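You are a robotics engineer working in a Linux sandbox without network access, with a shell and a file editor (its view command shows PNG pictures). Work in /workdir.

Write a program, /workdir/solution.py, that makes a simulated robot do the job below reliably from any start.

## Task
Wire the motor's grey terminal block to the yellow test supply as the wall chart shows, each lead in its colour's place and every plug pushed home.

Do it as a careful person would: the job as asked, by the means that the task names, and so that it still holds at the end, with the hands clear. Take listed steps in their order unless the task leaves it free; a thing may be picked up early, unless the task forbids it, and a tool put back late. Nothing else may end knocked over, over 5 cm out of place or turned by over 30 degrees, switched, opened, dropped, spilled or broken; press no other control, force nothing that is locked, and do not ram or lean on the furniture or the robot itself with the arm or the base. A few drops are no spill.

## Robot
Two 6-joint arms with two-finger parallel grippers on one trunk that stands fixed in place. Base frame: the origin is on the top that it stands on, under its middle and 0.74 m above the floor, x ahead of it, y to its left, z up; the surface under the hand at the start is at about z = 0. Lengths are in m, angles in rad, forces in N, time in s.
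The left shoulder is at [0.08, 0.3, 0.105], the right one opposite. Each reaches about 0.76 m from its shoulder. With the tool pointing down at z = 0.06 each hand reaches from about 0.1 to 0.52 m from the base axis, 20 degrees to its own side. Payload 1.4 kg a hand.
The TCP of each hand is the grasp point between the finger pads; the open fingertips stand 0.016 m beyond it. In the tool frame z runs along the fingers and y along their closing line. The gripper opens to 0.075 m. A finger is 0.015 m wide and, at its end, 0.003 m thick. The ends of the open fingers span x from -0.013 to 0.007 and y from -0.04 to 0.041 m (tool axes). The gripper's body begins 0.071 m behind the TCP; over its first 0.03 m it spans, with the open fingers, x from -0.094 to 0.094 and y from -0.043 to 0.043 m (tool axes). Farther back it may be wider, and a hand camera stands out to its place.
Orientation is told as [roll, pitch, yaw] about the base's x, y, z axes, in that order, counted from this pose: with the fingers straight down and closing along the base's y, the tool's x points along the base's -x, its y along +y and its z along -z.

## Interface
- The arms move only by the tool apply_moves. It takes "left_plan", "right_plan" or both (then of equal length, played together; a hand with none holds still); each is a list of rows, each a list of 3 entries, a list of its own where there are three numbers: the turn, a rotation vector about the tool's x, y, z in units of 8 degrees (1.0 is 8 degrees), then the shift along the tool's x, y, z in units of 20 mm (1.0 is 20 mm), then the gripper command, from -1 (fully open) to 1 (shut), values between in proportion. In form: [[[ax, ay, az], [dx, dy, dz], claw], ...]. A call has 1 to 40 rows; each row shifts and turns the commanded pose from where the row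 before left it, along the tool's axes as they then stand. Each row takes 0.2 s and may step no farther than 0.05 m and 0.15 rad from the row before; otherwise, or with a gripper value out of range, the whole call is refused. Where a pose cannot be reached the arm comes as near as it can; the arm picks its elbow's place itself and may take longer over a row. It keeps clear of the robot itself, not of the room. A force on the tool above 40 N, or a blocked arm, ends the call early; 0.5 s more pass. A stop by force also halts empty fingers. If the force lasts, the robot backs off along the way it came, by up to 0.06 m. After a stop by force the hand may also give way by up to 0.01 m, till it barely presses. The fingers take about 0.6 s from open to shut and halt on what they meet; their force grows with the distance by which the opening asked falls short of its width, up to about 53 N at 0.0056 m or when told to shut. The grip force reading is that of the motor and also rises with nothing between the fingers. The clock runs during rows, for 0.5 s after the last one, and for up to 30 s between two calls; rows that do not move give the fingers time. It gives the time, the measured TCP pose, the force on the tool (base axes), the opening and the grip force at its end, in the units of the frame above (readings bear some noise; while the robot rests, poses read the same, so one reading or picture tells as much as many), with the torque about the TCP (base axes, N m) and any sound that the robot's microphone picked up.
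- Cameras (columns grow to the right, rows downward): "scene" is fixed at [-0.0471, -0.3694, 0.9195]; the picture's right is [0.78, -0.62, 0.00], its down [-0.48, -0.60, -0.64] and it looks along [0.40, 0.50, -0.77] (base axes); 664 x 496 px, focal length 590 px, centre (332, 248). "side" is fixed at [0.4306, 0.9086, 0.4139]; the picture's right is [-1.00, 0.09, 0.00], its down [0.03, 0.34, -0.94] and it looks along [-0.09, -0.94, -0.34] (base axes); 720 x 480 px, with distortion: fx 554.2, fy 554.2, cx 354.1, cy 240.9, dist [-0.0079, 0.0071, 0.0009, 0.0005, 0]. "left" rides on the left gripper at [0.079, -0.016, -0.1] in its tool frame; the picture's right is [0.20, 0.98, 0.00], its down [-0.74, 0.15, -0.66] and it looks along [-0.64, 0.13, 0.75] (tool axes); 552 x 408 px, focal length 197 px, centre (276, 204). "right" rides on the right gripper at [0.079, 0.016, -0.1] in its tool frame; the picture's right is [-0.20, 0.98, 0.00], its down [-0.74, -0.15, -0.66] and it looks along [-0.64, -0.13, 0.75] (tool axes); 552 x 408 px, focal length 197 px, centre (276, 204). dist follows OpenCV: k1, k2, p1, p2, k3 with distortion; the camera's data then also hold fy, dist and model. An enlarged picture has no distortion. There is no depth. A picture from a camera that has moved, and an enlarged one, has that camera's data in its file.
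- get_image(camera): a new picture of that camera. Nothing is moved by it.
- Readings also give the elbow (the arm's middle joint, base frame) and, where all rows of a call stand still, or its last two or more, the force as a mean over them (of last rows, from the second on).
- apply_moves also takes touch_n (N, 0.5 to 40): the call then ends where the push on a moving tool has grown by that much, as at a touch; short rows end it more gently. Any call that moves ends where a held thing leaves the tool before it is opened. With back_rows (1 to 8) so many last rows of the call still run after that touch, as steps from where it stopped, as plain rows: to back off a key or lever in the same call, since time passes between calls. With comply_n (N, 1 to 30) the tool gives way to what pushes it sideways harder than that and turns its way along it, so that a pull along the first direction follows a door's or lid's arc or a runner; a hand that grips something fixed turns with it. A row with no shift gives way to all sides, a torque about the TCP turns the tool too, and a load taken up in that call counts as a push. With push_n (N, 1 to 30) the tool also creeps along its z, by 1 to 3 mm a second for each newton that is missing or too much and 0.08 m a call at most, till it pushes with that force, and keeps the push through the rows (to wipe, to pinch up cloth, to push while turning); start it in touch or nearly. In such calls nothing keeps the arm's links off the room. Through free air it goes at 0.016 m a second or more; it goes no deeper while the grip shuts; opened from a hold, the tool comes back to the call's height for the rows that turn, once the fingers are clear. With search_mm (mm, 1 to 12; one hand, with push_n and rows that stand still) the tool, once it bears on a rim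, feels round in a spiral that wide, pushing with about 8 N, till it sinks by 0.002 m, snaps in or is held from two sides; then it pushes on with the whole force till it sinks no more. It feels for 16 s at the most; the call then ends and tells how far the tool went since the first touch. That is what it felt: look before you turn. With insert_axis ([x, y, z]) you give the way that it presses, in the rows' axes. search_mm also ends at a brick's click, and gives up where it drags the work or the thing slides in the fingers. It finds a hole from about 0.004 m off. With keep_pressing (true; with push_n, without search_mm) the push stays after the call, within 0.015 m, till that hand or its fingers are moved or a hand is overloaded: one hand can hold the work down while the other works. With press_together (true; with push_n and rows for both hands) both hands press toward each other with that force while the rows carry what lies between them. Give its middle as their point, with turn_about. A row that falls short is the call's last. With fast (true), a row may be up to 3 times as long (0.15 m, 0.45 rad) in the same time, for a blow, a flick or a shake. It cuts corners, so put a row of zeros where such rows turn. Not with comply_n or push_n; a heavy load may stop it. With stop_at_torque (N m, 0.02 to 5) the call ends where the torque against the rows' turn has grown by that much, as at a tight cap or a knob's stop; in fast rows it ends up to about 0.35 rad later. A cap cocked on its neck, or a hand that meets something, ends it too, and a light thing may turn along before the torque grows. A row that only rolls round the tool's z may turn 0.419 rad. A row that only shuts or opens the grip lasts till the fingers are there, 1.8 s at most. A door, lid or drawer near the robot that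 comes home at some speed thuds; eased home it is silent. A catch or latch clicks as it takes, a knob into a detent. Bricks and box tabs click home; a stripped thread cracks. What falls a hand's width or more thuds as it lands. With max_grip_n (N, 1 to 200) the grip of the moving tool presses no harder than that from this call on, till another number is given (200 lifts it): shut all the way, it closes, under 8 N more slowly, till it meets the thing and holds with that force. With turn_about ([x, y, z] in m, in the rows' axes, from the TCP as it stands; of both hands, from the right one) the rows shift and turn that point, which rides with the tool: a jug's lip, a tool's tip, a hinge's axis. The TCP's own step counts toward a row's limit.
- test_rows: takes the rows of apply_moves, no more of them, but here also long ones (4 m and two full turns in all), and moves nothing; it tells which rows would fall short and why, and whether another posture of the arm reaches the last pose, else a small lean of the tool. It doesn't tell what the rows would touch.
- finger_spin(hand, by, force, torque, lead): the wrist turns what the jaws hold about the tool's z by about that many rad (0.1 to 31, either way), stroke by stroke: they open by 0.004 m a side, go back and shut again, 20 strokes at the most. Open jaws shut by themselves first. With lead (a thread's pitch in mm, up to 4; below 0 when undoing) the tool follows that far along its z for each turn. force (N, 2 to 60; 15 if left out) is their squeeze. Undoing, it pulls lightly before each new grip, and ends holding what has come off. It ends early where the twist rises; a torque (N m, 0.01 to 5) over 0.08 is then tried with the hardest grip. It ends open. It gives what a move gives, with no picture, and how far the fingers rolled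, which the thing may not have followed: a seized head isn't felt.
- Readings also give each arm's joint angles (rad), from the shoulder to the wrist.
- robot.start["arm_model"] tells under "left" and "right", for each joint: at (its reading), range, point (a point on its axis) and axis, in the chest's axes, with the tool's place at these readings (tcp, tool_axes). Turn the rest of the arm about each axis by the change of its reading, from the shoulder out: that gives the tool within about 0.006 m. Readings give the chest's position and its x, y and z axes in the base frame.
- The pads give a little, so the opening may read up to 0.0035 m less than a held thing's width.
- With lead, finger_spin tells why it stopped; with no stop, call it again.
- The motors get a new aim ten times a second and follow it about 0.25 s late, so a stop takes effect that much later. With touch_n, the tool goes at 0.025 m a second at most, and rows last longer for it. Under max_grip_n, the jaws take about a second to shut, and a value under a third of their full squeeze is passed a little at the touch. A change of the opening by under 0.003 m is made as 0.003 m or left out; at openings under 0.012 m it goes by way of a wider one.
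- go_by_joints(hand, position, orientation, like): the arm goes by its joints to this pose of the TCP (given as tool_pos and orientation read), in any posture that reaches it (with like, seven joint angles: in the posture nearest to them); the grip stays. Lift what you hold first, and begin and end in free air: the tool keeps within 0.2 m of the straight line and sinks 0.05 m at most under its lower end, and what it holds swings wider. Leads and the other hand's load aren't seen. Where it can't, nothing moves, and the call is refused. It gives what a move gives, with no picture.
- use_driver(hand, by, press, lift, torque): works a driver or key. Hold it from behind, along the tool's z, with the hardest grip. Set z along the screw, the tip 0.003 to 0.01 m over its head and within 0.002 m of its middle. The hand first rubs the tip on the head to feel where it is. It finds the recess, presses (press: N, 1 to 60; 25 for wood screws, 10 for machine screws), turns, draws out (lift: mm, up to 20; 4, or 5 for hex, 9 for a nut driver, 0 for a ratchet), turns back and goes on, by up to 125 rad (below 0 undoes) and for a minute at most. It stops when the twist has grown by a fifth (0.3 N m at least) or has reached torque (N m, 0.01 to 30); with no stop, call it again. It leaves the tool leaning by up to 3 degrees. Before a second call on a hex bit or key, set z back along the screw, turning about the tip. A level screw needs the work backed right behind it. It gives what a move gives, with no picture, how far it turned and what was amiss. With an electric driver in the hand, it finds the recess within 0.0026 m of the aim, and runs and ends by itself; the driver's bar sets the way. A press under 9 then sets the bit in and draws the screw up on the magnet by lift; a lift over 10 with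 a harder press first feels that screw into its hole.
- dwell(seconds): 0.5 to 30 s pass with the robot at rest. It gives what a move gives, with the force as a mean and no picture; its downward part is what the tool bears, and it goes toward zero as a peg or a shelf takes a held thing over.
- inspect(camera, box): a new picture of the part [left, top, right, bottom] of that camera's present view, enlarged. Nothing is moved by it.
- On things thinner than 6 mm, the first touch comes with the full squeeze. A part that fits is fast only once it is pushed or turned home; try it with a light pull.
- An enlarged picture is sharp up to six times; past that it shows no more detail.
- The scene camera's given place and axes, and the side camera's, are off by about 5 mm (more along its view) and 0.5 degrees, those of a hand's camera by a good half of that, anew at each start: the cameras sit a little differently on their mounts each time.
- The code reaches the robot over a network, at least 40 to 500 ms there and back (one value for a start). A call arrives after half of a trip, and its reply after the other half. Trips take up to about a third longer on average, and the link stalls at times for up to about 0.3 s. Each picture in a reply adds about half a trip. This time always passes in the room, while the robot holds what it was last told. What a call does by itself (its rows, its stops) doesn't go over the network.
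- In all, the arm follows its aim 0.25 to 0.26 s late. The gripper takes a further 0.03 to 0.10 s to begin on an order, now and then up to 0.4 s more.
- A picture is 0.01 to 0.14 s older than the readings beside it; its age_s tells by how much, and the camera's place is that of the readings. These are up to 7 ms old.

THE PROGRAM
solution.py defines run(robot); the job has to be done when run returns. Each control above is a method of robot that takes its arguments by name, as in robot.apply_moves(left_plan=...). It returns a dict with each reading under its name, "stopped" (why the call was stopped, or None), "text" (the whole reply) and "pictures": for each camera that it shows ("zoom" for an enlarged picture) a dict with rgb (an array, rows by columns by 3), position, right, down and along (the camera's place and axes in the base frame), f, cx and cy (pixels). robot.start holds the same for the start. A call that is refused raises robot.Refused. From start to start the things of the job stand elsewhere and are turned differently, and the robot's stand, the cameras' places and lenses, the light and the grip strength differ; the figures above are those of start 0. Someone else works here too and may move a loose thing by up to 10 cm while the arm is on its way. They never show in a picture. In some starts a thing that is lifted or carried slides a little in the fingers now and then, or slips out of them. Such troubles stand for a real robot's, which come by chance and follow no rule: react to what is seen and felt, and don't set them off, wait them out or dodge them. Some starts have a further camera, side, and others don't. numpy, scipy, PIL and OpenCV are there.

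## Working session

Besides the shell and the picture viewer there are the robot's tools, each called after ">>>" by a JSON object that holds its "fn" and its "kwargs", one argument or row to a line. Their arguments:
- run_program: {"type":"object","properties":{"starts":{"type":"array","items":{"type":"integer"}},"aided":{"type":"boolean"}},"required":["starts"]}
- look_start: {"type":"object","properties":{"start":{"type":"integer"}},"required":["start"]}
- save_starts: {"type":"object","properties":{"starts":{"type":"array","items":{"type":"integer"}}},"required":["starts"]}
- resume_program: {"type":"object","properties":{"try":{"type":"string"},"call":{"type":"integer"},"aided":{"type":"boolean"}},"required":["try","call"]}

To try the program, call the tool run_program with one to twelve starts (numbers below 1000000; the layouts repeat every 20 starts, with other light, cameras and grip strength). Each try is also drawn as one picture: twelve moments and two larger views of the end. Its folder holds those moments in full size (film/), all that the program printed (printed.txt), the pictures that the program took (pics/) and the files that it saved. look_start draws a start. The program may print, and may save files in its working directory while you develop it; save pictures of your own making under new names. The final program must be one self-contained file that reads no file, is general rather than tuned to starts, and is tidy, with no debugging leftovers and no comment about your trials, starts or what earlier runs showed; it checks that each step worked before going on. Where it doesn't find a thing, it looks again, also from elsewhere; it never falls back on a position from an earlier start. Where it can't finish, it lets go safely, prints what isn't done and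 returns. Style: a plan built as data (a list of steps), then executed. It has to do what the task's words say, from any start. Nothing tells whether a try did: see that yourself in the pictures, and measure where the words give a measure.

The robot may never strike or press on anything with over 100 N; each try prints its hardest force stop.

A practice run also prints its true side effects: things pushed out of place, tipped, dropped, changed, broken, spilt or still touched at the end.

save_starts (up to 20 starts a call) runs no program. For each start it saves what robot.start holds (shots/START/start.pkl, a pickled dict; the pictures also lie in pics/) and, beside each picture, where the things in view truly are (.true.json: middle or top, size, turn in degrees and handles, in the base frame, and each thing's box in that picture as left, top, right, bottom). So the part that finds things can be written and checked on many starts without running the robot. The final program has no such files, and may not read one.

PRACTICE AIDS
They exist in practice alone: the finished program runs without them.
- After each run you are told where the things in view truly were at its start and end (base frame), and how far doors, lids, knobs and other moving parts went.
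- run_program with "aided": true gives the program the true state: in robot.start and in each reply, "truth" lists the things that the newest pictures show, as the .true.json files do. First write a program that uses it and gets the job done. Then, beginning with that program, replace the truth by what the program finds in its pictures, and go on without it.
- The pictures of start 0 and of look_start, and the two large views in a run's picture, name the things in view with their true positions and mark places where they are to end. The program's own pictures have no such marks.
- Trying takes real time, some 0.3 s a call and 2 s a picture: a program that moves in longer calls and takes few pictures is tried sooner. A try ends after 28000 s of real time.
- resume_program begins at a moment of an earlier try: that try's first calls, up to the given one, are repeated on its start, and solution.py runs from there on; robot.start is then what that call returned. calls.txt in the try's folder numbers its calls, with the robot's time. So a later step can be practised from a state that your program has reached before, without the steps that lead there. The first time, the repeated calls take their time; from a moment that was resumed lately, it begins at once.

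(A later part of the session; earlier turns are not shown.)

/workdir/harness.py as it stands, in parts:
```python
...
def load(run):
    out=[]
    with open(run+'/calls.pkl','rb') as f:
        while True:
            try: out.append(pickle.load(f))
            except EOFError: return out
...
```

```bash
cd /workdir; cat g.sh; grep -n "" runs/024_start46/dev.txt | sed -n '/\[618 /,/\[1111 /p' | cut -c1-220 | head -150
```

```text
#!/bin/bash
# g.sh run [pattern]
grep -E "${2:-TROUBLE|DONE|> wire|> pick|> fetch|close_on|> pivot|> peck|!|Error|REFUSED}" runs/$1/dev.txt | grep -v "\['stops so far[^']*'\]" | sed -e "s/'stops so far[^']*', //" -e 's/  */ /g' | cut -c1-${3:-150}
307:[618 t890 p158]    fit_socket (V156 [0.4106 0.4191 0.0393] 0.003) -> ([0.4105 0.4201 0.0393] 0.5722694) 
308:[618 t890 p158]    fit_socket (V157 [0.4106 0.4191 0.0393] 0.003) -> ([0.4106 0.4185 0.0393] 0.4895607) 
309:[618 t890 p158]   fit_standing ((V156 V157) (. .) [0.4106 0.4191 0.0393]) -> (Plug([411. 419.  55.] ax[-0. -0. -1.] boss[-1.  -0.3  0. ]) 0.735) GAP 0.2 0.74
310:[618 t890 p158]  check  -> Plug([411. 419.  55.] ax[-0. -0. -1.] boss[-1.  -0.3  0. ]) 
311:[618 t890 p158] > wire (brown L)
312:[618 t890 p158]  > survey ()
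313:[647 t927 p176] {'brown': [[232, 705]], 'blue': [[169, 463]], 'black': [[37, 397], [349, 648], [189, 468]], 'green': [[218, 379]]}
314:[647 t927 p176]  > examine (brown [0.2318 0.7052 0.0057])
315:[649 t931 p176]   ! apply_moves ["left hand out of reach, approached as far as the arm can: row 2 (row 2: the arm would meet the robot's body; short by 0.009 m and 0.052 rad)"]
316:[651 t932 p176]   ! apply_moves ["left hand out of reach, approached as far as the arm can: row 1 (row 1: the arm would meet the robot's body; short by 0.025 m and 0.14 rad)"]
317:[653 t934 p176]   ! apply_moves ["left hand out of reach, approached as far as the arm can: row 1 (row 1: the arm would meet the robot's body; short by 0.032 m and 0.087 rad)"]
318:[655 t936 p176]   ! apply_moves ["left hand out of reach, approached as far as the arm can: row 1 (row 1: the arm would meet the robot's body; short by 0.033 m and 0.105 rad)"]
319:[657 t938 p176]   ! apply_moves ["left hand out of reach, approached as far as the arm can: row 1 (row 1: the arm would meet the robot's body; short by 0.029 m and 0.14 rad)"]
320:[659 t939 p176]   ! apply_moves ["left hand out of reach, approached as far as the arm can: row 1 (row 1: the arm would meet the robot's body; short by 0.03 m and 0.087 rad)"]
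321:[661 t941 p176]   ! apply_moves ["left hand out of reach, approached as far as the arm can: row 1 (row 1: the arm would meet the robot's body; short by 0.037 m and 0.122 rad)"]
322:[663 t943 p176]   ! apply_moves ["left hand out of reach, approached as far as the arm can: row 1 (row 1: the arm would meet the robot's body; short by 0.031 m and 0.14 rad)"]
323:[665 t945 p176]   ! apply_moves ["left hand out of reach, approached as far as the arm can: row 1 (row 1: the arm would meet the robot's body; short by 0.034 m and 0.105 rad)"]
324:[667 t946 p176]   ! apply_moves ["left hand out of reach, approached as far as the arm can: row 1 (row 1: the arm would meet the robot's body; short by 0.032 m and 0.105 rad)"]
325:[669 t948 p176]   ! apply_moves ["left hand out of reach, approached as far as the arm can: row 1 (row 1: the arm would meet the robot's body; short by 0.035 m and 0.122 rad)"]
326:[671 t950 p176]   ! apply_moves ["left hand out of reach, approached as far as the arm can: row 1 (row 1: the arm would meet the robot's body; short by 0.03 m and 0.105 rad)"]
327:[673 t951 p176]   ! apply_moves ["left hand out of reach, approached as far as the arm can: row 1 (row 1: the arm would meet the robot's body; short by 0.025 m and 0.14 rad)"]
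328:[675 t953 p176]   ! apply_moves ["left hand out of reach, approached as far as the arm can: row 1 (row 1: the arm would meet the robot's body; short by 0.019 m and 0.14 rad)"]
329:[677 t955 p176]   ! apply_moves ["left hand out of reach, approached as far as the arm can: row 1 (row 1: the arm would meet the robot's body; short by 0.026 m and 0.14 rad)"]
330:[679 t957 p176]   ! apply_moves ["left hand out of reach, approached as far as the arm can: row 1 (row 1: the arm would meet the robot's body; short by 0.016 m and 0.122 rad)"]
331:[681 t958 p176]   ! apply_moves ["left hand out of reach, approached as far as the arm can: row 1 (row 1: the arm would meet the robot's body; short by 0.025 m and 0.14 rad)"]
332:[683 t960 p176]   ! apply_moves ["left hand out of reach, approached as far as the arm can: row 1 (row 1: the arm would meet the robot's body; short by 0.016 m and 0.122 rad)"]
333:[685 t962 p176]   ! apply_moves ["left hand out of reach, approached as far as the arm can: row 1 (row 1: the arm would meet the robot's body; short by 0.017 m and 0.122 rad)"]
334:[687 t964 p176]   ! apply_moves ["left hand out of reach, approached as far as the arm can: row 1 (row 1: the arm would meet the robot's body; short by 0.02 m and 0.14 rad)"]
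335:[689 t965 p176]   ! apply_moves ["left hand out of reach, approached as far as the arm can: row 1 (row 1: the arm would meet the robot's body; short by 0.023 m and 0.14 rad)"]
336:[691 t967 p176]   ! apply_moves ["left hand out of reach, approached as far as the arm can: row 1 (row 1: the arm would meet the robot's body; short by 0.016 m and 0.14 rad)"]
337:[693 t969 p176]   ! apply_moves ["left hand out of reach, approached as far as the arm can: row 1 (row 1: the arm would meet the robot's body; short by 0.017 m and 0.14 rad)"]
338:[695 t970 p176]   ! apply_moves ["left hand out of reach, approached as far as the arm can: row 1 (row 1: the arm would meet the robot's body; short by 0.033 m and 0.122 rad)"]
339:[697 t972 p176]   ! apply_moves ["left hand out of reach, approached as far as the arm can: row 1 (row 1: the arm would meet the robot's body; short by 0.029 m and 0.087 rad)"]
340:[699 t974 p176]   ! apply_moves ["left hand out of reach, approached as far as the arm can: row 1 (row 1: the arm would meet the robot's body; short by 0.025 m and 0.122 rad)"]
341:[701 t976 p176]   ! apply_moves ["left hand out of reach, approached as far as the arm can: row 1 (row 1: the arm would meet the robot's body; short by 0.03 m and 0.105 rad)"]
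342:[703 t977 p176]   ! apply_moves ["left hand out of reach, approached as far as the arm can: row 1 (row 1: the arm would meet the robot's body; short by 0.03 m and 0.087 rad)"]
343:[705 t979 p176]   ! apply_moves ["left hand out of reach, approached as far as the arm can: row 1 (row 1: the arm would meet the robot's body; short by 0.031 m and 0.105 rad)"]
344:[707 t981 p176]   ! apply_moves ["left hand out of reach, approached as far as the arm can: row 1 (row 1: the arm would meet the robot's body; short by 0.035 m and 0.122 rad)"]
345:[709 t982 p176]   ! apply_moves ["left hand out of reach, approached as far as the arm can: row 1 (row 1: the arm would meet the robot's body; short by 0.031 m and 0.087 rad)"]
346:[711 t984 p176]   ! apply_moves ["left hand out of reach, approached as far as the arm can: row 1 (row 1: the arm would meet the robot's body; short by 0.038 m and 0.14 rad)"]
347:[713 t986 p176]   ! apply_moves ["left hand out of reach, approached as far as the arm can: row 1 (row 1: the arm would meet the robot's body; short by 0.02 m and 0.122 rad)"]
348:[715 t988 p176]   ! apply_moves ["left hand out of reach, approached as far as the arm can: row 1 (row 1: the arm would meet the robot's body; short by 0.034 m and 0.087 rad)"]
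349:[717 t989 p176]   ! apply_moves ["left hand out of reach, approached as far as the arm can: row 1 (row 1: the arm would meet the robot's body; short by 0.018 m and 0.14 rad)"]
350:[719 t991 p176]   ! apply_moves ["left hand out of reach, approached as far as the arm can: row 1 (row 1: the arm would meet the robot's body; short by 0.032 m and 0.087 rad)"]
351:[722 t994 p176]   ! apply_moves ["left hand out of reach, approached as far as the arm can: row 1 (row 1: the arm would meet the robot's body; short by 0.031 m and 0.105 rad)"]
352:[724 t996 p176]   ! apply_moves ["left hand out of reach, approached as far as the arm can: row 1 (row 1: the arm would meet the robot's body; short by 0.025 m and 0.14 rad)"]
353:[726 t997 p176]   ! apply_moves ["left hand out of reach, approached as far as the arm can: row 1 (row 1: the arm would meet the robot's body; short by 0.027 m and 0.14 rad)"]
354:[728 t999 p176]   ! apply_moves ["left hand out of reach, approached as far as the arm can: row 1 (row 1: the arm would meet the robot's body; short by 0.036 m and 0.122 rad)"]
355:[730 t1001 p176]   ! apply_moves ["left hand out of reach, approached as far as the arm can: row 1 (row 1: the arm would meet the robot's body; short by 0.029 m and 0.14 rad)"]
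356:[732 t1002 p176]   ! apply_moves ["left hand out of reach, approached as far as the arm can: row 1 (row 1: the arm would meet the robot's body; short by 0.031 m and 0.087 rad)"]
357:[734 t1004 p176]   ! apply_moves ["left hand out of reach, approached as far as the arm can: row 1 (row 1: the arm would meet the robot's body; short by 0.034 m and 0.122 rad)"]
358:[736 t1006 p176]   ! apply_moves ["left hand out of reach, approached as far as the arm can: row 1 (row 1: the arm would meet the robot's body; short by 0.03 m and 0.14 rad)"]
359:[738 t1008 p176]   ! apply_moves ["left hand out of reach, approached as far as the arm can: row 1 (row 1: the arm would meet the robot's body; short by 0.035 m and 0.105 rad)"]
360:[740 t1009 p176]   ! apply_moves ["left hand out of reach, approached as far as the arm can: row 1 (row 1: the arm would meet the robot's body; short by 0.034 m and 0.105 rad)"]
361:[742 t1011 p176]   ! apply_moves ["left hand out of reach, approached as far as the arm can: row 1 (row 1: the arm would meet the robot's body; short by 0.034 m and 0.122 rad)"]
362:[744 t1013 p176]   ! apply_moves ["left hand out of reach, approached as far as the arm can: row 1 (row 1: the arm would meet the robot's body; short by 0.031 m and 0.105 rad)"]
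363:[746 t1014 p176]   ! apply_moves ["left hand out of reach, approached as far as the arm can: row 1 (row 1: the arm would meet the robot's body; short by 0.025 m and 0.14 rad)"]
364:[748 t1016 p176]   ! apply_moves ["left hand out of reach, approached as far as the arm can: row 1 (row 1: the arm would meet the robot's body; short by 0.027 m and 0.14 rad)"]
365:[750 t1018 p176]   ! apply_moves ["left hand out of reach, approached as far as the arm can: row 1 (row 1: the arm would meet the robot's body; short by 0.019 m and 0.14 rad)"]
366:[752 t1020 p176]   ! apply_moves ["left hand out of reach, approached as far as the arm can: row 1 (row 1: the arm would meet the robot's body; short by 0.017 m and 0.122 rad)"]
367:[754 t1022 p176]   ! apply_moves ["left hand out of reach, approached as far as the arm can: row 1 (row 1: the arm would meet the robot's body; short by 0.019 m and 0.122 rad)"]
368:[756 t1023 p176]   ! apply_moves ["left hand out of reach, approached as far as the arm can: row 1 (row 1: the arm would meet the robot's body; short by 0.038 m and 0.122 rad)"]
369:[758 t1025 p176]   ! apply_moves ["left hand out of reach, approached as far as the arm can: row 1 (row 1: the arm would meet the robot's body; short by 0.017 m and 0.122 rad)"]
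370:[760 t1027 p176]   ! apply_moves ["left hand out of reach, approached as far as the arm can: row 1 (row 1: the arm would meet the robot's body; short by 0.016 m and 0.122 rad)"]
371:[762 t1028 p176]   ! apply_moves ["left hand out of reach, approached as far as the arm can: row 1 (row 1: the arm would meet the robot's body; short by 0.017 m and 0.122 rad)"]
372:[764 t1030 p176]   ! apply_moves ["left hand out of reach, approached as far as the arm can: row 1 (row 1: the arm would meet the robot's body; short by 0.016 m and 0.14 rad)"]
373:[766 t1032 p176]   ! apply_moves ["left hand out of reach, approached as far as the arm can: row 1 (row 1: the arm would meet the robot's body; short by 0.017 m and 0.122 rad)"]
374:[768 t1034 p176]   ! apply_moves ["left hand out of reach, approached as far as the arm can: row 1 (row 1: the arm would meet the robot's body; short by 0.014 m and 0.122 rad)"]
375:[770 t1035 p176]   ! apply_moves ["left hand out of reach, approached as far as the arm can: row 1 (row 1: the arm would meet the robot's body; short by 0.025 m and 0.14 rad)"]
376:[772 t1037 p176]   ! apply_moves ["left hand out of reach, approached as far as the arm can: row 1 (row 1: the arm would meet the robot's body; short by 0.03 m and 0.087 rad)"]
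377:[774 t1039 p176]   ! apply_moves ["left hand out of reach, approached as far as the arm can: row 1 (row 1: the arm would meet the robot's body; short by 0.023 m and 0.14 rad)"]
378:[776 t1040 p176]   ! apply_moves ["left hand out of reach, approached as far as the arm can: row 1 (row 1: the arm would meet the robot's body; short by 0.018 m and 0.14 rad)"]
379:[778 t1042 p176]   ! apply_moves ["left hand out of reach, approached as far as the arm can: row 1 (row 1: the arm would meet the robot's body; short by 0.016 m and 0.122 rad)"]
380:[780 t1044 p176]   ! apply_moves ["left hand out of reach, approached as far as the arm can: row 1 (row 1: the arm would meet the robot's body; short by 0.023 m and 0.14 rad)"]
381:[782 t1046 p176]   ! apply_moves ["left hand out of reach, approached as far as the arm can: row 1 (row 1: the arm would meet the robot's body; short by 0.033 m and 0.087 rad)"]
382:[784 t1047 p176]   ! apply_moves ["left hand out of reach, approached as far as the arm can: row 1 (row 1: the arm would meet the robot's body; short by 0.034 m and 0.105 rad)"]
383:[786 t1049 p176]   ! apply_moves ["left hand out of reach, approached as far as the arm can: row 1 (row 1: the arm would meet the robot's body; short by 0.038 m and 0.14 rad)"]
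384:[788 t1051 p176]   ! apply_moves ["left hand out of reach, approached as far as the arm can: row 1 (row 1: the arm would meet the robot's body; short by 0.034 m and 0.105 rad)"]
385:[790 t1053 p176]   ! apply_moves ["left hand out of reach, approached as far as the arm can: row 1 (row 1: the arm would meet the robot's body; short by 0.015 m and 0.122 rad)"]
386:[792 t1054 p176]   ! apply_moves ["left hand out of reach, approached as far as the arm can: row 1 (row 1: the arm would meet the robot's body; short by 0.019 m and 0.122 rad)"]
387:[794 t1056 p176]   ! apply_moves ["left hand out of reach, approached as far as the arm can: row 1 (row 1: the arm would meet the robot's body; short by 0.031 m and 0.087 rad)"]
388:[796 t1058 p176]   ! apply_moves ["left hand out of reach, approached as far as the arm can: row 1 (row 1: the arm would meet the robot's body; short by 0.02 m and 0.122 rad)"]
389:[798 t1060 p176]   ! apply_moves ["left hand out of reach, approached as far as the arm can: row 1 (row 1: the arm would meet the robot's body; short by 0.031 m and 0.105 rad)"]
390:[800 t1061 p176]   ! apply_moves ["left hand out of reach, approached as far as the arm can: row 1 (row 1: the arm would meet the robot's body; short by 0.032 m and 0.087 rad)"]
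391:[802 t1063 p176]   ! apply_moves ["left hand out of reach, approached as far as the arm can: row 1 (row 1: the arm would meet the robot's body; short by 0.031 m and 0.105 rad)"]
392:[804 t1065 p176]   ! apply_moves ["left hand out of reach, approached as far as the arm can: row 1 (row 1: the arm would meet the robot's body; short by 0.033 m and 0.105 rad)"]
393:[806 t1067 p176]   ! apply_moves ["left hand out of reach, approached as far as the arm can: row 1 (row 1: the arm would meet the robot's body; short by 0.032 m and 0.087 rad)"]
394:[808 t1068 p176]   ! apply_moves ["left hand out of reach, approached as far as the arm can: row 1 (row 1: the arm would meet the robot's body; short by 0.019 m and 0.14 rad)"]
395:[810 t1070 p176]   ! apply_moves ["left hand out of reach, approached as far as the arm can: row 1 (row 1: the arm would meet the robot's body; short by 0.031 m and 0.122 rad)"]
396:[812 t1072 p176]   ! apply_moves ["left hand out of reach, approached as far as the arm can: row 1 (row 1: the arm would meet the robot's body; short by 0.035 m and 0.087 rad)"]
397:[813 t1072 p176] REFUSED go_by_joints it found no way there; nothing moved
398:[814 t1073 p176]   ! apply_moves ["left hand out of reach, approached as far as the arm can: row 1 (row 1: the arm would meet the robot's body; short by 0.018 m and 0.14 rad)"]
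399:[815 t1073 p176] REFUSED go_by_joints it found no way there; nothing moved
400:[816 t1074 p176]   ! apply_moves ["left hand out of reach, approached as far as the arm can: row 1 (row 1: the arm would meet the robot's body; short by 0.034 m and 0.087 rad)"]
401:[817 t1074 p176] REFUSED go_by_joints it found no way there; nothing moved
402:[817 t1074 p176]  > fetch (brown ())
403:[817 t1074 p176]   > plan_pinch (brown [0.236 0.604 0.004])
404:[819 t1076 p176]   ! apply_moves ["left hand out of reach, approached as far as the arm can: row 1 (row 1: the arm would meet the robot's body; short by 0.032 m and 0.105 rad)"]
405:[820 t1076 p176] REFUSED go_by_joints it found no way there; nothing moved
406:[821 t1077 p176]   ! apply_moves ["left hand out of reach, approached as far as the arm can: row 1 (row 1: the arm would meet the robot's body; short by 0.029 m and 0.122 rad)"]
407:[822 t1077 p176] REFUSED go_by_joints it found no way there; nothing moved
408:[823 t1078 p176]   ! apply_moves ["left hand out of reach, approached as far as the arm can: row 1 (row 1: the arm would meet the robot's body; short by 0.027 m and 0.122 rad)"]
409:[824 t1078 p176] REFUSED go_by_joints it found no way there; nothing moved
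410:[825 t1079 p176]   ! apply_moves ["left hand out of reach, approached as far as the arm can: row 1 (row 1: the arm would meet the robot's body; short by 0.034 m and 0.105 rad)"]
411:[826 t1079 p176] REFUSED go_by_joints it found no way there; nothing moved
412:[827 t1080 p176]   ! apply_moves ["left hand out of reach, approached as far as the arm can: row 1 (row 1: the arm would meet the robot's body; short by 0.028 m and 0.122 rad)"]
413:[828 t1080 p176] REFUSED go_by_joints it found no way there; nothing moved
414:[829 t1081 p176]   ! apply_moves ["left hand out of reach, approached as far as the arm can: row 1 (row 1: the arm would meet the robot's body; short by 0.028 m and 0.122 rad)"]
415:[830 t1081 p176] REFUSED go_by_joints it found no way there; nothing moved
416:[831 t1082 p176]   ! apply_moves ["left hand out of reach, approached as far as the arm can: row 1 (row 1: the arm would meet the robot's body; short by 0.029 m and 0.087 rad)"]
417:[832 t1082 p176] REFUSED go_by_joints it found no way there; nothing moved
418:[833 t1083 p176]   ! apply_moves ["left hand out of reach, approached as far as the arm can: row 1 (row 1: the arm would meet the robot's body; short by 0.031 m and 0.105 rad)"]
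419:[834 t1083 p176] REFUSED go_by_joints it found no way there; nothing moved
420:[835 t1084 p176]   ! apply_moves ["left hand out of reach, approached as far as the arm can: row 1 (row 1: the arm would meet the robot's body; short by 0.025 m and 0.122 rad)"]
421:[836 t1084 p176] REFUSED go_by_joints it found no way there; nothing moved
422:[837 t1085 p176]   ! apply_moves ["left hand out of reach, approached as far as the arm can: row 1 (row 1: the arm would meet the robot's body; short by 0.039 m and 0.105 rad)"]
423:[838 t1085 p176] REFUSED go_by_joints it found no way there; nothing moved
424:[839 t1086 p176]   ! apply_moves ["left hand out of reach, approached as far as the arm can: row 1 (row 1: the arm would meet the robot's body; short by 0.018 m and 0.14 rad)"]
425:[840 t1086 p176] REFUSED go_by_joints it found no way there; nothing moved
426:[841 t1087 p176]   ! apply_moves ["left hand out of reach, approached as far as the arm can: row 1 (row 1: the arm would meet the robot's body; short by 0.023 m and 0.14 rad)"]
427:[842 t1087 p176] REFUSED go_by_joints it found no way there; nothing moved
428:[843 t1088 p176]   ! apply_moves ["left hand out of reach, approached as far as the arm can: row 1 (row 1: the arm would meet the robot's body; short by 0.019 m and 0.122 rad)"]
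429:[844 t1088 p176] REFUSED go_by_joints it found no way there; nothing moved
430:[845 t1089 p176]   ! apply_moves ["left hand out of reach, approached as far as the arm can: row 1 (row 1: the arm would meet the robot's body; short by 0.019 m and 0.14 rad)"]
431:[846 t1089 p176] REFUSED go_by_joints it found no way there; nothing moved
432:[847 t1090 p176]   ! apply_moves ["left hand out of reach, approached as far as the arm can: row 1 (row 1: the arm would meet the robot's body; short by 0.018 m and 0.122 rad)"]
433:[848 t1090 p176] REFUSED go_by_joints it found no way there; nothing moved
434:[849 t1091 p176]   ! apply_moves ["left hand out of reach, approached as far as the arm can: row 1 (row 1: the arm would meet the robot's body; short by 0.018 m and 0.14 rad)"]
435:[850 t1091 p176] REFUSED go_by_joints it found no way there; nothing moved
436:[851 t1092 p176]   ! apply_moves ["left hand out of reach, approached as far as the arm can: row 1 (row 1: the arm would meet the robot's body; short by 0.018 m and 0.122 rad)"]
437:[852 t1092 p176] REFUSED go_by_joints it found no way there; nothing moved
438:[853 t1093 p176]   ! apply_moves ["left hand out of reach, approached as far as the arm can: row 1 (row 1: the arm would meet the robot's body; short by 0.029 m and 0.122 rad)"]
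439:[854 t1093 p176] REFUSED go_by_joints it found no way there; nothing moved
440:[855 t1094 p176]   ! apply_moves ["left hand out of reach, approached as far as the arm can: row 1 (row 1: the arm would meet the robot's body; short by 0.017 m and 0.14 rad)"]
441:[856 t1094 p176] REFUSED go_by_joints it found no way there; nothing moved
442:[857 t1095 p176]   ! apply_moves ["left hand out of reach, approached as far as the arm can: row 1 (row 1: the arm would meet the robot's body; short by 0.03 m and 0.105 rad)"]
443:[858 t1095 p176] REFUSED go_by_joints it found no way there; nothing moved
444:[859 t1096 p176]   ! apply_moves ["left hand out of reach, approached as far as the arm can: row 1 (row 1: the arm would meet the robot's body; short by 0.031 m and 0.122 rad)"]
445:[860 t1096 p176] REFUSED go_by_joints it found no way there; nothing moved
446:[861 t1097 p176]   ! apply_moves ["left hand out of reach, approached as far as the arm can: row 1 (row 1: the arm would meet the robot's body; short by 0.015 m and 0.14 rad)"]
447:[862 t1097 p176] REFUSED go_by_joints it found no way there; nothing moved
448:[863 t1098 p176]   ! apply_moves ["left hand out of reach, approached as far as the arm can: row 1 (row 1: the arm would meet the robot's body; short by 0.015 m and 0.14 rad)"]
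449:[864 t1098 p176] REFUSED go_by_joints it found no way there; nothing moved
450:[865 t1099 p176]   ! apply_moves ["left hand out of reach, approached as far as the arm can: row 1 (row 1: the arm would meet the robot's body; short by 0.038 m and 0.105 rad)"]
451:[866 t1099 p176] REFUSED go_by_joints it found no way there; nothing moved
452:[867 t1100 p176]   ! apply_moves ["left hand out of reach, approached as far as the arm can: row 1 (row 1: the arm would meet the robot's body; short by 0.018 m and 0.14 rad)"]
453:[868 t1100 p176] REFUSED go_by_joints it found no way there; nothing moved
454:[869 t1101 p176]   ! apply_moves ["left hand out of reach, approached as far as the arm can: row 1 (row 1: the arm would meet the robot's body; short by 0.034 m and 0.122 rad)"]
455:[870 t1101 p176] REFUSED go_by_joints it found no way there; nothing moved
456:[871 t1102 p176]   ! apply_moves ["left hand out of reach, approached as far as the arm can: row 1 (row 1: the arm would meet the robot's body; short by 0.019 m and 0.122 rad)"]
```

```bash
cd /workdir; cat src/d_plug.py
```

```text
# ---------------------------------------------------------------------------- colours and plugs

COLOURS = ('brown', 'blue', 'black', 'green')
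PAD = np.array([-0.001, 0, 0.0095])  # where the fingers press on a plug, in the tool frame
HOLD = 0.005  # how far that is from the plug's rear


def tints(rgb):
    """The logarithms of green over red, of green over blue, and of the brightness."""
    red, green, blue = np.log(np.moveaxis(blur(rgb, 0.8), -1, 0) + 6)
    return stack(green - red, green - blue, (red + green + blue) / 3)


def ramp(value, low, high):
    return np.clip((value - low) / (high - low), 0, 1).astype(np.float32)


def paint(view, white, scale):
    """For each colour of lead, and for wood, how surely each pixel shows it (0 to 1)."""
    a, b, light = np.moveaxis(tints(view.rgb) - np.r_[white, 0].astype(np.float32), -1, 0)
    size = int(0.024 * scale) | 1
    dark = cv2.morphologyEx(light, cv2.MORPH_CLOSE, np.ones((size, size), np.uint8)) - light
    return {
        'brown': np.minimum(ramp(-a - 0.5 * b, 0.07, 0.16), ramp(-a, 0.1, 0.28)),
        'blue': ramp(-b, 0.08, 0.42),
        'green': np.minimum(ramp(a, 0.25, 0.55), ramp(b, 0.1, 0.3)),
        'black': np.minimum(ramp(dark - 2.5 * (a + b), -0.1, 0.4) * ramp(dark, 0.15, 0.4),
                            ramp(np.hypot(a, b), 0.28, 0.16)),
        'wood': np.min([ramp(-a - 0.5 * b, 0.16, 0.09), ramp(b, 0.15, 0.27), ramp(b, 0.95, 0.8),
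                        ramp(a, 0.02, -0.06)], 0)}


class Plug:
    """One pose of a plug, or many: the middle of its body, and the ways to its pin and to its cord."""

    def __init__(self, middle, axis, boss):
        self.middle, self.axis, self.boss = middle, axis, boss

    @classmethod
    def at(cls, x):
        """From a place, a heading, a dip and a roll."""
        axes = turn(2, x[..., 3]) @ turn(1, x[..., 4]) @ turn(0, x[..., 5])
        return cls(x[..., :3], axes[..., 0], axes[..., 1])

    def along(self, distance):
        """The point on the axis so far from the rear."""
        return self.middle + (distance - BODY_LENGTH / 2) * self.axis

    def tip(self):
        return self.along(BODY_LENGTH + PIN_LENGTH)

    def outlet(self):
        return self.along(BOSS_FROM_REAR) + BOSS_REACH * self.boss

    def covers(self, view, points):
        """Which of the points the view shows on the plug or at its edge."""
        body = self.along(np.linspace(0.003, BODY_LENGTH - 0.003, 9)[:, None])
        spots = np.vstack([body, self.outlet() - np.outer((0, 0.004, 0.008), self.boss)])
        radii = np.r_[[BODY_RADIUS + 0.003] * 9, [BOSS_RADIUS + 0.0025] * 3]
        gaps = np.cross(unit(points - view.place)[:, None], spots - view.place)
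        return (np.linalg.norm(gaps, axis=2) < radii).any(1)


def flanks(eye, start, end, radius, count=6):
    """Points on a cylinder's two straight edges as the eye sees them, and the outward ways there."""
    side = unit(np.cross(end - start, start - eye))[..., None, :]
    line = start[..., None, :] + np.linspace(0, 1, count)[:, None] * (end - start)[..., None, :]
    ways = side * np.repeat([1, -1], count)[:, None]
    return np.concatenate([line, line], -2) + radius * ways, ways


def cap(eye, middle, outward, radius, count=5, width=0.8):
    """Points on the outline of a cylinder's end as the eye sees it, and the outward ways there."""
    sight = unit(middle - eye)
    slant = dot(sight, outward)[..., None]
    side = unit(np.cross(outward, sight))
    near, ahead = np.sign(slant) * np.cross(outward, side), unit(outward - slant * sight)
    across = np.linspace(-width, width, count)[:, None]
    bulge = np.sqrt(1 - across ** 2)
    points = middle[..., None, :] + radius * (across * side[..., None, :] + bulge * near[..., None, :])
    return points, unit(across * (np.abs(slant) * side)[..., None, :] + bulge * ahead[..., None, :])


def contrast(view, image, edge, step):
    """The image's values just inside an edge less those just outside."""
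    points, ways = edge
    inner, outer = (sample(image, view.project(points + shift * ways), np.nan) for shift in (-step, step))
    return np.nan_to_num(inner - outer)


def body_score(view, mask, plug):
    rear, front = plug.along(0), plug.along(BODY_LENGTH)
    edges = (flanks(view.place, plug.along(0.002), plug.along(BODY_LENGTH - 0.002), BODY_RADIUS),
             cap(view.place, rear, -plug.axis, BODY_RADIUS), cap(view.place, front, plug.axis, BODY_RADIUS))
    inside = flanks(view.place, plug.along(0.004), plug.along(BODY_LENGTH - 0.004), 0.4 * BODY_RADIUS, 4)[0]
    steps = np.concatenate([contrast(view, mask, edge, 0.0016) for edge in edges], -1)
    return 0.7 * steps.mean(-1) + 0.3 * sample(mask, view.project(inside)).mean(-1)


def boss_score(view, mask, plug):
    edge = flanks(view.place, plug.outlet() - 0.006 * plug.boss, plug.outlet(), BOSS_RADIUS, 3)
    sides = contrast(view, mask, edge, 0.0016)
    return np.minimum(sides[..., :3], sides[..., 3:]).mean(-1)


def end_marks(view, plug):
    """How clearly a pin shows before the body, and how clearly ribs show on its rear."""
    image = np.log(blur(view.rgb, 0.0003 * view.scale(plug.middle)) + 15)
    side = unit(np.cross(plug.axis, plug.middle - view.place))
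    offsets = np.linspace(-0.005, 0.005, 21)[:, None, None] * side
    pin = plug.along(np.linspace(BODY_LENGTH + 0.004, BODY_LENGTH + 0.015, 12)[:, None])
    across = np.median(sample(image, view.project(pin + offsets)), axis=1)
    shine = np.minimum(*(np.linalg.norm(across[5:-5] - ground, axis=1) for ground in across[[0, -1]])).max()
    ribs = plug.along(np.linspace(0.002, 0.013, 45)[:, None]) + BODY_RADIUS * np.cross(side, plug.axis)
    along = sample(image, view.project(ribs + 0.4 * offsets)).mean((0, 2))
    return shine, np.median(np.abs(along[5:-5] - (along[:-10] + along[10:]) / 2))


def fit_plug(views, masks, guess):
    """The plug that the masks show near the guess, how well it fits, and how sure its pin's end is."""
    masks = [blur(mask, 0.0007 * view.scale(guess)) for view, mask in zip(views, masks)]
    doubt = 1 if len(views) == 1 else 0.25

    def body(x):
        plug = Plug.at(x)
        low = x[..., 2] - BODY_LENGTH / 2 * np.abs(np.sin(x[..., 4])) - BODY_RADIUS * np.abs(np.cos(x[..., 4]))
        unlikely = (40 * np.maximum(-0.002 - low, 0) + doubt * 8 * np.clip(low - 0.003, 0, 0.01)
                    + doubt * 0.2 * np.minimum(np.abs(plug.axis[..., 2]), 0.5))
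        return np.mean([body_score(view, mask, plug) for view, mask in zip(views, masks)], 0) - unlikely

    x, y, z = grid(*[np.arange(-0.03, 0.0301, 0.003)] * 2, np.arange(BODY_RADIUS, max(0.066, guess[2] + 0.02), 0.005))
    places = stack(guess[0] + x, guess[1] + y, z)
    thick = np.min([sample(blur(mask, 0.004 * view.scale(guess)), view.project(places))
                    for view, mask in zip(views, masks)], 0)
    places = places[np.argsort(2 * np.hypot(x, y) + 3 * doubt * z - thick)[:40]]
    index, angle, dip = grid(np.arange(len(places)), np.radians(np.arange(0, 180, 20)), np.radians([0, -35, 35, 75]))
    best, quality = search(body, np.c_[places[index], angle, dip, 0 * dip], [0.003, 0.003, 0.003, 0.2, 0.15, 0])
    choices = []
    for x in (best, best * [1, 1, 1, 1, -1, 1] + [0, 0, 0, np.pi, 0, 0]):
        rolled = x + np.outer(np.radians(np.arange(0, 360, 10)), np.eye(6)[5])
        plugs = Plug.at(rolled)
        bosses = np.mean([boss_score(view, mask, plugs) for view, mask in zip(views, masks)], 0)
        bosses -= plugs.outlet()[:, 2] < -0.002
        plug = Plug.at(rolled[np.argmax(bosses)])
        shine, ribs = np.mean([end_marks(view, plug) for view in views], 0)
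        choices.append((bosses.max() + 0.6 * shine + 6 * ribs, plug))
    (worse, _), (better, plug) = sorted(choices, key=lambda choice: choice[0])
    return plug, quality, better - worse


def refit_plug(view, mask, plug):
    """The plug as one more view shows it, shifted and turned on the level, and how well it fits."""
    mask = blur(mask, 0.0007 * view.scale(plug.middle))

    def moved(x):
        spin = turn(2, x[..., 2])
        return Plug(plug.middle + x * [1, 1, 0], apply(spin, plug.axis), apply(spin, plug.boss))

    def score(x):
        return body_score(view, mask, moved(x)) + 0.2 * boss_score(view, mask, moved(x))

    across = np.arange(-0.008, 0.0081, 0.002)
    best, quality = search(score, stack(*grid(across, across, 0.0)), [0.001, 0.001, 0.05])
    return moved(best), quality


def lumps(view, mask, height, least, most):
    """The places where the mask shows something whose half width lies in this range."""
    depth = cv2.distanceTransform(np.uint8(blur(mask, 1.0) > 0.45), cv2.DIST_L2, 5)
    depth = blur(depth, 1.5)
    rows, columns = np.nonzero((depth > 2) & (depth >= cv2.dilate(depth, np.ones((15, 15), np.uint8))))
    points = view.at_height(stack(columns, rows).astype(float), height)
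    half = depth[rows, columns] / view.scale(points)
    return points[(half > least) & (half < most)]


def hull(views, masks, middle, reach):
    """The points in the space around the middle that the masks cover in all views."""
    across = np.arange(-reach, reach, 0.002)
    points = stack(*grid(across + middle[0], across + middle[1], np.arange(0.002, 0.07, 0.002)))
    values = np.array([sample(blur(mask, 1.5), view.project(points)) for view, mask in zip(views, masks)])
    return points[((values > 0.7).sum(0) >= 2) & (values > 0.4).all(0)]


def held_plug(x):
    """A plug in the tool frame, from its tilt in the fingers' plane, two shifts, the hold and a skew."""
    tilt, shift, aside, hold, skew = np.moveaxis(x, -1, 0)
    axis = unit(stack(np.sin(tilt), skew, np.cos(tilt)))
    middle = PAD + stack(shift * np.cos(tilt), aside, -shift * np.sin(tilt))
    return Plug(middle + (BODY_LENGTH / 2 - hold)[..., None] * axis, axis, None)


def edge_field(view):
    """For each pixel, how clearly an edge runs there, as a vector with twice the angle of its normal."""
    down, right = np.gradient(np.log(blur(view.rgb, 0.9) + 12), axis=(0, 1))
    field = stack(dot(right, right) - dot(down, down), 2 * dot(right, down))
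    strength = np.linalg.norm(field, axis=-1) ** 0.5 + 1e-6
    nearby = cv2.dilate(strength, np.ones((5, 5))) + 2 * np.median(strength)
    return field / (strength * nearby)[..., None]


def edge_match(view, field, edge):
    """How well each set of points lies on edges that run across their outward ways."""
    points, ways = edge
    pixels = view.project(points)
    x, y = np.moveaxis(unit(view.project(points + 0.001 * ways) - pixels), -1, 0)
    return np.maximum(dot(sample(field, pixels), stack(x * x - y * y, 2 * x * y)), 0).mean(-1)


def fit_held(views, masks, tilts):
    """The plug between the fingers, near one of these tilts, and how well it fits the views (tool frame)."""
    view, eye = views[0], views[0].place
    mask, sharp = blur(np.mean(masks, 0), 2), np.mean([edge_field(one) for one in views], 0)

    def score(x, field):
        plug, odd = held_plug(x), (x[:, 1:] - [0, 0, HOLD, 0]) / [0.002, 0.001, 0.004, 0.06]
        rear, front = plug.along(0), plug.along(BODY_LENGTH)
        brow, sides = cap(eye, front, plug.axis, BODY_RADIUS, 8), flanks(eye, plug.along(0.02), front, BODY_RADIUS, 4)
        core = plug.middle[:, None] + np.linspace(-0.012, 0.012, 5)[:, None] * plug.axis[:, None]
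        open_rear = dot(unit(rear - eye), plug.axis) > 0.15
        parts = [(0.16, brow), (0.14, sides), (0.14, cap(eye, rear, -plug.axis, REAR_RADIUS, 5, 0.6)),
                 (0.05 * open_rear, cap(eye, rear, plug.axis, REAR_HOLE, 4)),
                 (0.05 * open_rear, cap(eye, rear, -plug.axis, REAR_HOLE, 4)),
                 (0.14, flanks(eye, plug.along(0.039), plug.along(0.0455), PIN_RADIUS, 4)),
                 (0.06, flanks(eye, plug.along(0.047), plug.along(0.048), 0.0016, 2)),
                 (0.1, cap(eye, plug.tip(), plug.axis, TIP_RADIUS, 3, 0.6)),
                 (-0.08, flanks(eye, plug.along(0.051), plug.along(0.052), 0.0018, 2))]
        return (sum(weight * edge_match(view, field, edge) for weight, edge in parts) - 0.004 * dot(odd, odd)
                + 0.1 * sample(mask, view.project(core)).mean(-1)
                + 0.08 * sum(contrast(view, mask, edge, 0.0012).mean(-1) for edge in (brow, sides)))

    def brow_of(x):
        plug = held_plug(x)
        return cap(eye, plug.along(BODY_LENGTH), plug.axis, BODY_RADIUS, 3)[0][:, 1]

    soft, fine = 1.6 * blur(sharp, 2), [0.015, 0.0005, 0.0003, 0.0005, 0.02]
    tilt, shift, hold = grid(tilts, np.arange(-0.003, 0.0031, 0.001), np.arange(0.001, 0.012, 0.001))
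    rough = search(lambda x: score(x, soft), stack(tilt, shift, 0.0005, hold, 0.0), 2 * np.array(fine))[0]
    # The body's front edge is sure: swing the plug about it, and slide it along the line of sight.
    swing, slide = grid(np.arange(-0.3, 0.3, 0.012), np.arange(-0.08, 0.08, 0.005))
    x, brow = rough + np.outer(swing, np.eye(5)[0]), brow_of(rough[None])
    x[:, 1:4] += apply(turn(1, -x[:, 0]), brow + slide[:, None] * (brow - eye) - brow_of(x)) * [1, 1, -1]
    best, quality = search(lambda x: score(x, sharp), search(lambda x: score(x, soft), x, fine, rounds=4)[:1], fine, rounds=10)
    return held_plug(best), quality


def fit_socket(view, guess, reach):
    """The middle of the socket's dark disc near the guess, and how clear its rim is."""
    image = np.log(blur(view.rgb[..., :2].mean(2), 0.0002 * view.scale(guess)) + 15)
    ways = level(np.linspace(0, 2 * np.pi, 48, endpoint=False))

    def score(x):
        rim = stack(x[:, 0], x[:, 1], guess[2])[:, None] + DISC_RADIUS * ways
        return np.clip(-contrast(view, image, (rim, ways), 0.0005), -0.3, 1).mean(-1)

    across = np.arange(-reach, reach, 0.0007)
    best, quality = search(score, guess[:2] + stack(*grid(across, across)), [0.0005, 0.0005], rounds=5, size=100)
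    return np.r_[best, guess[2]], quality


def fit_standing(views, masks, socket):
    """The upright plug that stands over the socket, measured from the socket's disc, and how well it fits."""
    views = [view.moved(view.place + socket - fit_socket(view, socket, 0.003)[0], view.axes) for view in views]
    masks = [blur(mask, 0.0007 * view.scale(socket)) for view, mask in zip(views, masks)]
    fields = [blur(edge_field(view), 0.8) for view in views]
    images = [np.log(blur(view.rgb.mean(2), 1) + 5) for view in views]
    ways = level(np.arange(24) * np.pi / 12)

    def score(middles):
        plug = Plug(middles, -UP + 0 * middles, None)
        rim, hole = ((plug.along(0)[:, None] + radius * ways, ways) for radius in (REAR_RADIUS, REAR_HOLE))
        return np.mean([0.4 * body_score(view, mask, plug)
                        + 0.15 * (edge_match(view, field, rim) + edge_match(view, field, hole))
                        + 0.3 * np.clip(-4 * contrast(view, image, hole, 0.0006), -1, 1).mean(-1)
                        for view, mask, field, image in zip(views, masks, fields, images)], 0)

    across, heights = np.arange(-0.004, 0.0041, 0.001), BODY_LENGTH / 2 + np.arange(-0.002, PIN_LENGTH, 0.001)
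    middle, quality = search(score, socket + stack(*grid(across, across, heights)), [0.0005] * 3)
    bosses = np.mean([boss_score(view, mask, Plug(middle, -UP, ways)) for view, mask in zip(views, masks)], 0)
    return Plug(middle, -UP, ways[np.argmax(bosses)]), quality
```

```bash
cd /workdir; cat > t24.py <<'E'
import harness, numpy as np, sys
c=harness.load('runs/024_start46')
for n in list(range(640,664))+list(range(800,816,2))+list(range(1080,1112)):
    name,kw,r=c[n]
    if 'left_joint angles' in r: print(n,name,len(kw.get('left_plan',[])),np.round(r['left_joint angles'],2),r['left_tool_pos'],r['left_ft_force'],[l for l in r['text'].split('\n') if 'reach' in l][:1])
    else: print(n,name)
E
python3 t24.py | cut -c1-260; grep -v "out of reach\|REFUSED" runs/024_start46/dev.txt | sed -n '/^\[817 /,/^\[1118 /p' | cut -c1-200
```

```text
640 inspect
641 inspect
642 apply_moves 25 [ 1.14 -0.62  0.    2.    1.32  1.68 -1.07] [0.1844, 0.1615, 0.203] [0.6, -0.5, 1.3] []
643 inspect
644 inspect
645 apply_moves 9 [ 2.35 -0.19  0.    1.93  1.37  1.54 -0.03] [-0.0717, 0.1702, 0.1404] [1.3, 1.3, -1.3] []
646 inspect
647 inspect
648 apply_moves 2 [ 2.35 -0.19  0.    1.93  1.37  1.55 -0.03] [-0.0717, 0.1701, 0.1405] [0.7, 0.4, -0.5] []
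649 apply_moves 35 [ 2.14 -0.19  0.    1.93  1.37  1.54 -0.02] [-0.0435, 0.1468, 0.1406] [0.3, 2.8, -1.9] ["left hand out of reach, approached as far as the arm can: row 2 (row 2: the arm would meet the robot's body; short by 0.009 m and 0.052 rad)"]
650 go_by_joints 0 [ 2.14 -0.19  0.    1.93  1.37  1.54 -0.02] [-0.0444, 0.1456, 0.1407] [0.3, -0.4, -0.1] []
651 apply_moves 33 [ 2.14 -0.19  0.    1.93  1.37  1.54 -0.02] [-0.0445, 0.1458, 0.1408] [-1.2, 0.1, 0.1] ["left hand out of reach, approached as far as the arm can: row 1 (row 1: the arm would meet the robot's body; short by 0.025 m and 0.14 rad)"]
652 go_by_joints 0 [ 2.15 -0.19  0.    1.93  1.37  1.54 -0.02] [-0.0448, 0.1461, 0.1408] [0.8, -0.3, -0.9] []
653 apply_moves 29 [ 2.15 -0.19  0.    1.93  1.37  1.54 -0.02] [-0.0448, 0.1459, 0.1408] [0.4, -1.1, 0.4] ["left hand out of reach, approached as far as the arm can: row 1 (row 1: the arm would meet the robot's body; short by 0.032 m and 0.087 rad)"]
654 go_by_joints 0 [ 2.15 -0.19  0.    1.93  1.37  1.54 -0.02] [-0.0448, 0.1458, 0.1408] [0.1, 0.5, 0.1] []
655 apply_moves 27 [ 2.14 -0.18  0.    1.93  1.37  1.54 -0.02] [-0.0443, 0.1455, 0.1408] [0.8, 0.8, -1.3] ["left hand out of reach, approached as far as the arm can: row 1 (row 1: the arm would meet the robot's body; short by 0.033 m and 0.105 rad)"]
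656 go_by_joints 0 [ 2.14 -0.19  0.    1.93  1.37  1.54 -0.02] [-0.0446, 0.1455, 0.1408] [0.6, 0.0, 0.0] []
657 apply_moves 30 [ 2.14 -0.18  0.    1.93  1.37  1.54 -0.02] [-0.0445, 0.1455, 0.1408] [-0.4, -0.2, -0.9] ["left hand out of reach, approached as far as the arm can: row 1 (row 1: the arm would meet the robot's body; short by 0.029 m and 0.14 rad)"]
658 go_by_joints 0 [ 2.14 -0.18  0.    1.93  1.37  1.54 -0.02] [-0.0446, 0.1455, 0.1408] [0.1, 0.7, -0.7] []
659 apply_moves 29 [ 2.14 -0.18  0.    1.93  1.37  1.54 -0.02] [-0.0446, 0.1455, 0.1408] [0.5, 0.2, -0.3] ["left hand out of reach, approached as far as the arm can: row 1 (row 1: the arm would meet the robot's body; short by 0.03 m and 0.087 rad)"]
660 go_by_joints 0 [ 2.14 -0.18  0.    1.93  1.37  1.54 -0.02] [-0.0446, 0.1455, 0.1408] [0.9, 1.1, 0.2] []
661 apply_moves 26 [ 2.14 -0.18  0.    1.93  1.37  1.54 -0.02] [-0.0446, 0.1455, 0.1408] [0.5, 1.0, 0.1] ["left hand out of reach, approached as far as the arm can: row 1 (row 1: the arm would meet the robot's body; short by 0.037 m and 0.122 rad)"]
662 go_by_joints 0 [ 2.14 -0.18  0.    1.93  1.37  1.54 -0.02] [-0.0446, 0.1455, 0.1408] [0.4, 0.6, 0.0] []
663 apply_moves 29 [ 2.14 -0.18  0.    1.93  1.37  1.54 -0.02] [-0.0446, 0.1454, 0.1409] [0.0, 0.6, 0.2] ["left hand out of reach, approached as far as the arm can: row 1 (row 1: the arm would meet the robot's body; short by 0.031 m and 0.14 rad)"]
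800 apply_moves 29 [ 2.15 -0.18  0.    1.92  1.37  1.54 -0.02] [-0.0464, 0.1431, 0.1424] [1.0, 1.0, -1.4] ["left hand out of reach, approached as far as the arm can: row 1 (row 1: the arm would meet the robot's body; short by 0.032 m and 0.087 rad)"]
802 apply_moves 30 [ 2.15 -0.18  0.    1.92  1.37  1.54 -0.02] [-0.0464, 0.143, 0.1425] [0.7, 0.2, 0.3] ["left hand out of reach, approached as far as the arm can: row 1 (row 1: the arm would meet the robot's body; short by 0.031 m and 0.105 rad)"]
804 apply_moves 28 [ 2.15 -0.18  0.    1.92  1.37  1.54 -0.02] [-0.0465, 0.143, 0.1425] [0.5, 1.2, -1.3] ["left hand out of reach, approached as far as the arm can: row 1 (row 1: the arm would meet the robot's body; short by 0.033 m and 0.105 rad)"]
806 apply_moves 29 [ 2.15 -0.18  0.    1.92  1.37  1.54 -0.02] [-0.0465, 0.143, 0.1426] [0.6, 0.2, -0.7] ["left hand out of reach, approached as far as the arm can: row 1 (row 1: the arm would meet the robot's body; short by 0.032 m and 0.087 rad)"]
808 apply_moves 38 [ 2.15 -0.18  0.    1.92  1.37  1.54 -0.02] [-0.0465, 0.1429, 0.1426] [0.3, 0.0, -0.5] ["left hand out of reach, approached as far as the arm can: row 1 (row 1: the arm would meet the robot's body; short by 0.019 m and 0.14 rad)"]
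810 apply_moves 30 [ 2.15 -0.18  0.    1.92  1.37  1.54 -0.02] [-0.0466, 0.1429, 0.1426] [-0.5, 1.7, 0.0] ["left hand out of reach, approached as far as the arm can: row 1 (row 1: the arm would meet the robot's body; short by 0.031 m and 0.122 rad)"]
812 apply_moves 23 [ 2.15 -0.18  0.    1.92  1.37  1.54 -0.02] [-0.0466, 0.1426, 0.1429] [0.8, 1.2, -0.3] ["left hand out of reach, approached as far as the arm can: row 1 (row 1: the arm would meet the robot's body; short by 0.035 m and 0.087 rad)"]
814 apply_moves 21 [ 2.15 -0.18  0.    1.92  1.37  1.54 -0.02] [-0.0466, 0.1426, 0.1429] [-0.3, 0.6, -0.9] ["left hand out of reach, approached as far as the arm can: row 1 (row 1: the arm would meet the robot's body; short by 0.034 m and 0.087 rad)"]
1080 apply_moves 3 [-1.17  0.35  0.    1.67  1.02  1.56  0.39] [0.2097, 0.6058, 0.0575] [0.9, 0.9, 2.0] []
1081 apply_moves 3 [-1.13  0.16  0.    1.9   0.73  1.68  0.41] [0.21, 0.6175, 0.0619] [1.0, 2.6, 1.2] []
1082 apply_moves 3 [-1.06 -0.01  0.    2.14  0.48  1.79  0.43] [0.2093, 0.6088, 0.0601] [0.4, 2.3, 0.7] []
1083 apply_moves 3 [-1.02 -0.09  0.    2.29  0.32  1.87  0.43] [0.2096, 0.6048, 0.0579] [1.5, 0.5, 0.9] []
1084 apply_moves 3 [-1.02 -0.09  0.    2.29  0.31  1.87  0.43] [0.2083, 0.6057, 0.0578] [0.7, -1.4, 0.0] []
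1085 apply_moves 3 [-1.02 -0.09  0.    2.29  0.31  1.87  0.43] [0.2088, 0.6054, 0.0578] [1.4, 1.1, 1.3] []
1086 apply_moves 1 [-1.02 -0.09  0.    2.29  0.31  1.87  0.43] [0.209, 0.605, 0.0577] [-1.3, -1.3, 0.4] []
1087 apply_moves 2 [-1.02 -0.09  0.    2.29  0.31  1.87  0.43] [0.2092, 0.6049, 0.0578] [-1.0, -0.8, -0.3] []
1088 apply_moves 2 [-0.99 -0.15  0.    2.31  0.34  1.88  0.45] [0.2112, 0.5921, 0.0639] [0.8, 3.9, 0.1] []
1089 apply_moves 4 [-0.99 -0.2   0.    2.16  0.54  1.88  0.45] [0.2117, 0.5921, 0.1095] [0.7, 0.7, -2.4] []
1090 inspect
1091 apply_moves 25 [ 0.07 -0.04  0.    1.82  1.26  1.39 -1.5 ] [0.3434, 0.2925, 0.1293] [-0.4, -0.1, -1.9] []
1092 apply_moves 5 [ 0.06  0.24  0.    1.59  1.24  1.39 -1.52] [0.4115, 0.2912, 0.1137] [-4.8, -0.3, -3.6] []
1093 apply_moves 8 [ 0.06  0.24  0.    1.58  1.24  1.38 -1.52] [0.4122, 0.2889, 0.1136] [-0.5, 0.7, -0.2] []
1094 apply_moves 8 [ 0.06  0.24  0.    1.58  1.23  1.37 -1.52] [0.414, 0.2879, 0.114] [1.2, 0.9, -0.1] []
1095 inspect
1096 inspect
1097 apply_moves 8 [ 0.07  0.24  0.    1.58  1.23  1.38 -1.51] [0.414, 0.2874, 0.1135] [0.8, 0.6, -0.3] []
1098 apply_moves 8 [ 0.07  0.24  0.    1.58  1.23  1.37 -1.51] [0.415, 0.2873, 0.1142] [1.4, -0.4, 0.2] []
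1099 inspect
1100 inspect
1101 inspect
1102 apply_moves 1 [ 0.06  0.24  0.    1.58  1.24  1.37 -1.52] [0.4134, 0.2876, 0.1135] [-1.7, 0.1, -1.3] []
1103 apply_moves 1 [ 0.06  0.24  0.    1.58  1.24  1.37 -1.51] [0.4135, 0.2871, 0.1136] [-0.6, -1.1, -0.2] []
1104 apply_moves 5 [ 0.06  0.27  0.    1.58  1.24  1.37 -1.51] [0.4134, 0.2876, 0.1024] [-0.3, 0.3, 1.7] []
1105 inspect
1106 inspect
1107 apply_moves 1 [ 0.06  0.27  0.    1.58  1.23  1.37 -1.52] [0.4145, 0.2867, 0.1031] [3.7, -0.5, 0.8] []
1108 apply_moves 1 [ 0.07  0.27  0.    1.58  1.23  1.37 -1.51] [0.4143, 0.2865, 0.103] [1.9, 0.4, 0.3] []
1109 inspect
1110 apply_moves 1 [ 0.07  0.27  0.    1.58  1.23  1.37 -1.51] [0.4146, 0.2861, 0.1025] [-0.3, -0.6, -0.1] []
1111 apply_moves 1 [ 0.07  0.27  0.    1.58  1.23  1.37 -1.51] [0.4146, 0.2863, 0.1025] [-1.3, -0.1, 0.0] []
[817 t1074 p176]  > fetch (brown ())
[817 t1074 p176]   > plan_pinch (brown [0.236 0.604 0.004])
[914 t1123 p176]   > plan_pinch (brown [0.22  0.68  0.004])
[1011 t1172 p176]   > plan_pinch (brown [0.224 0.712 0.004])
[1108 t1222 p176]   TROUBLE in fetch the cord cannot be taken
[1108 t1222 p176] > recover (False)
[1111 t1225 p176] > wire (brown L)
[1111 t1225 p176]  > examine (brown [0.2318 0.7052 0.0057])
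[1118 t1244 p179]   fit_plug ((V176 V177 V178) (. . .) [0.2318 0.7052 0.0057]) -> (Plug([231. 703.  11.] ax[ 0.71 -0.7  -0.08] boss[-0.7 -0.7  0.2]) 0.8186 2.2115865) 
```

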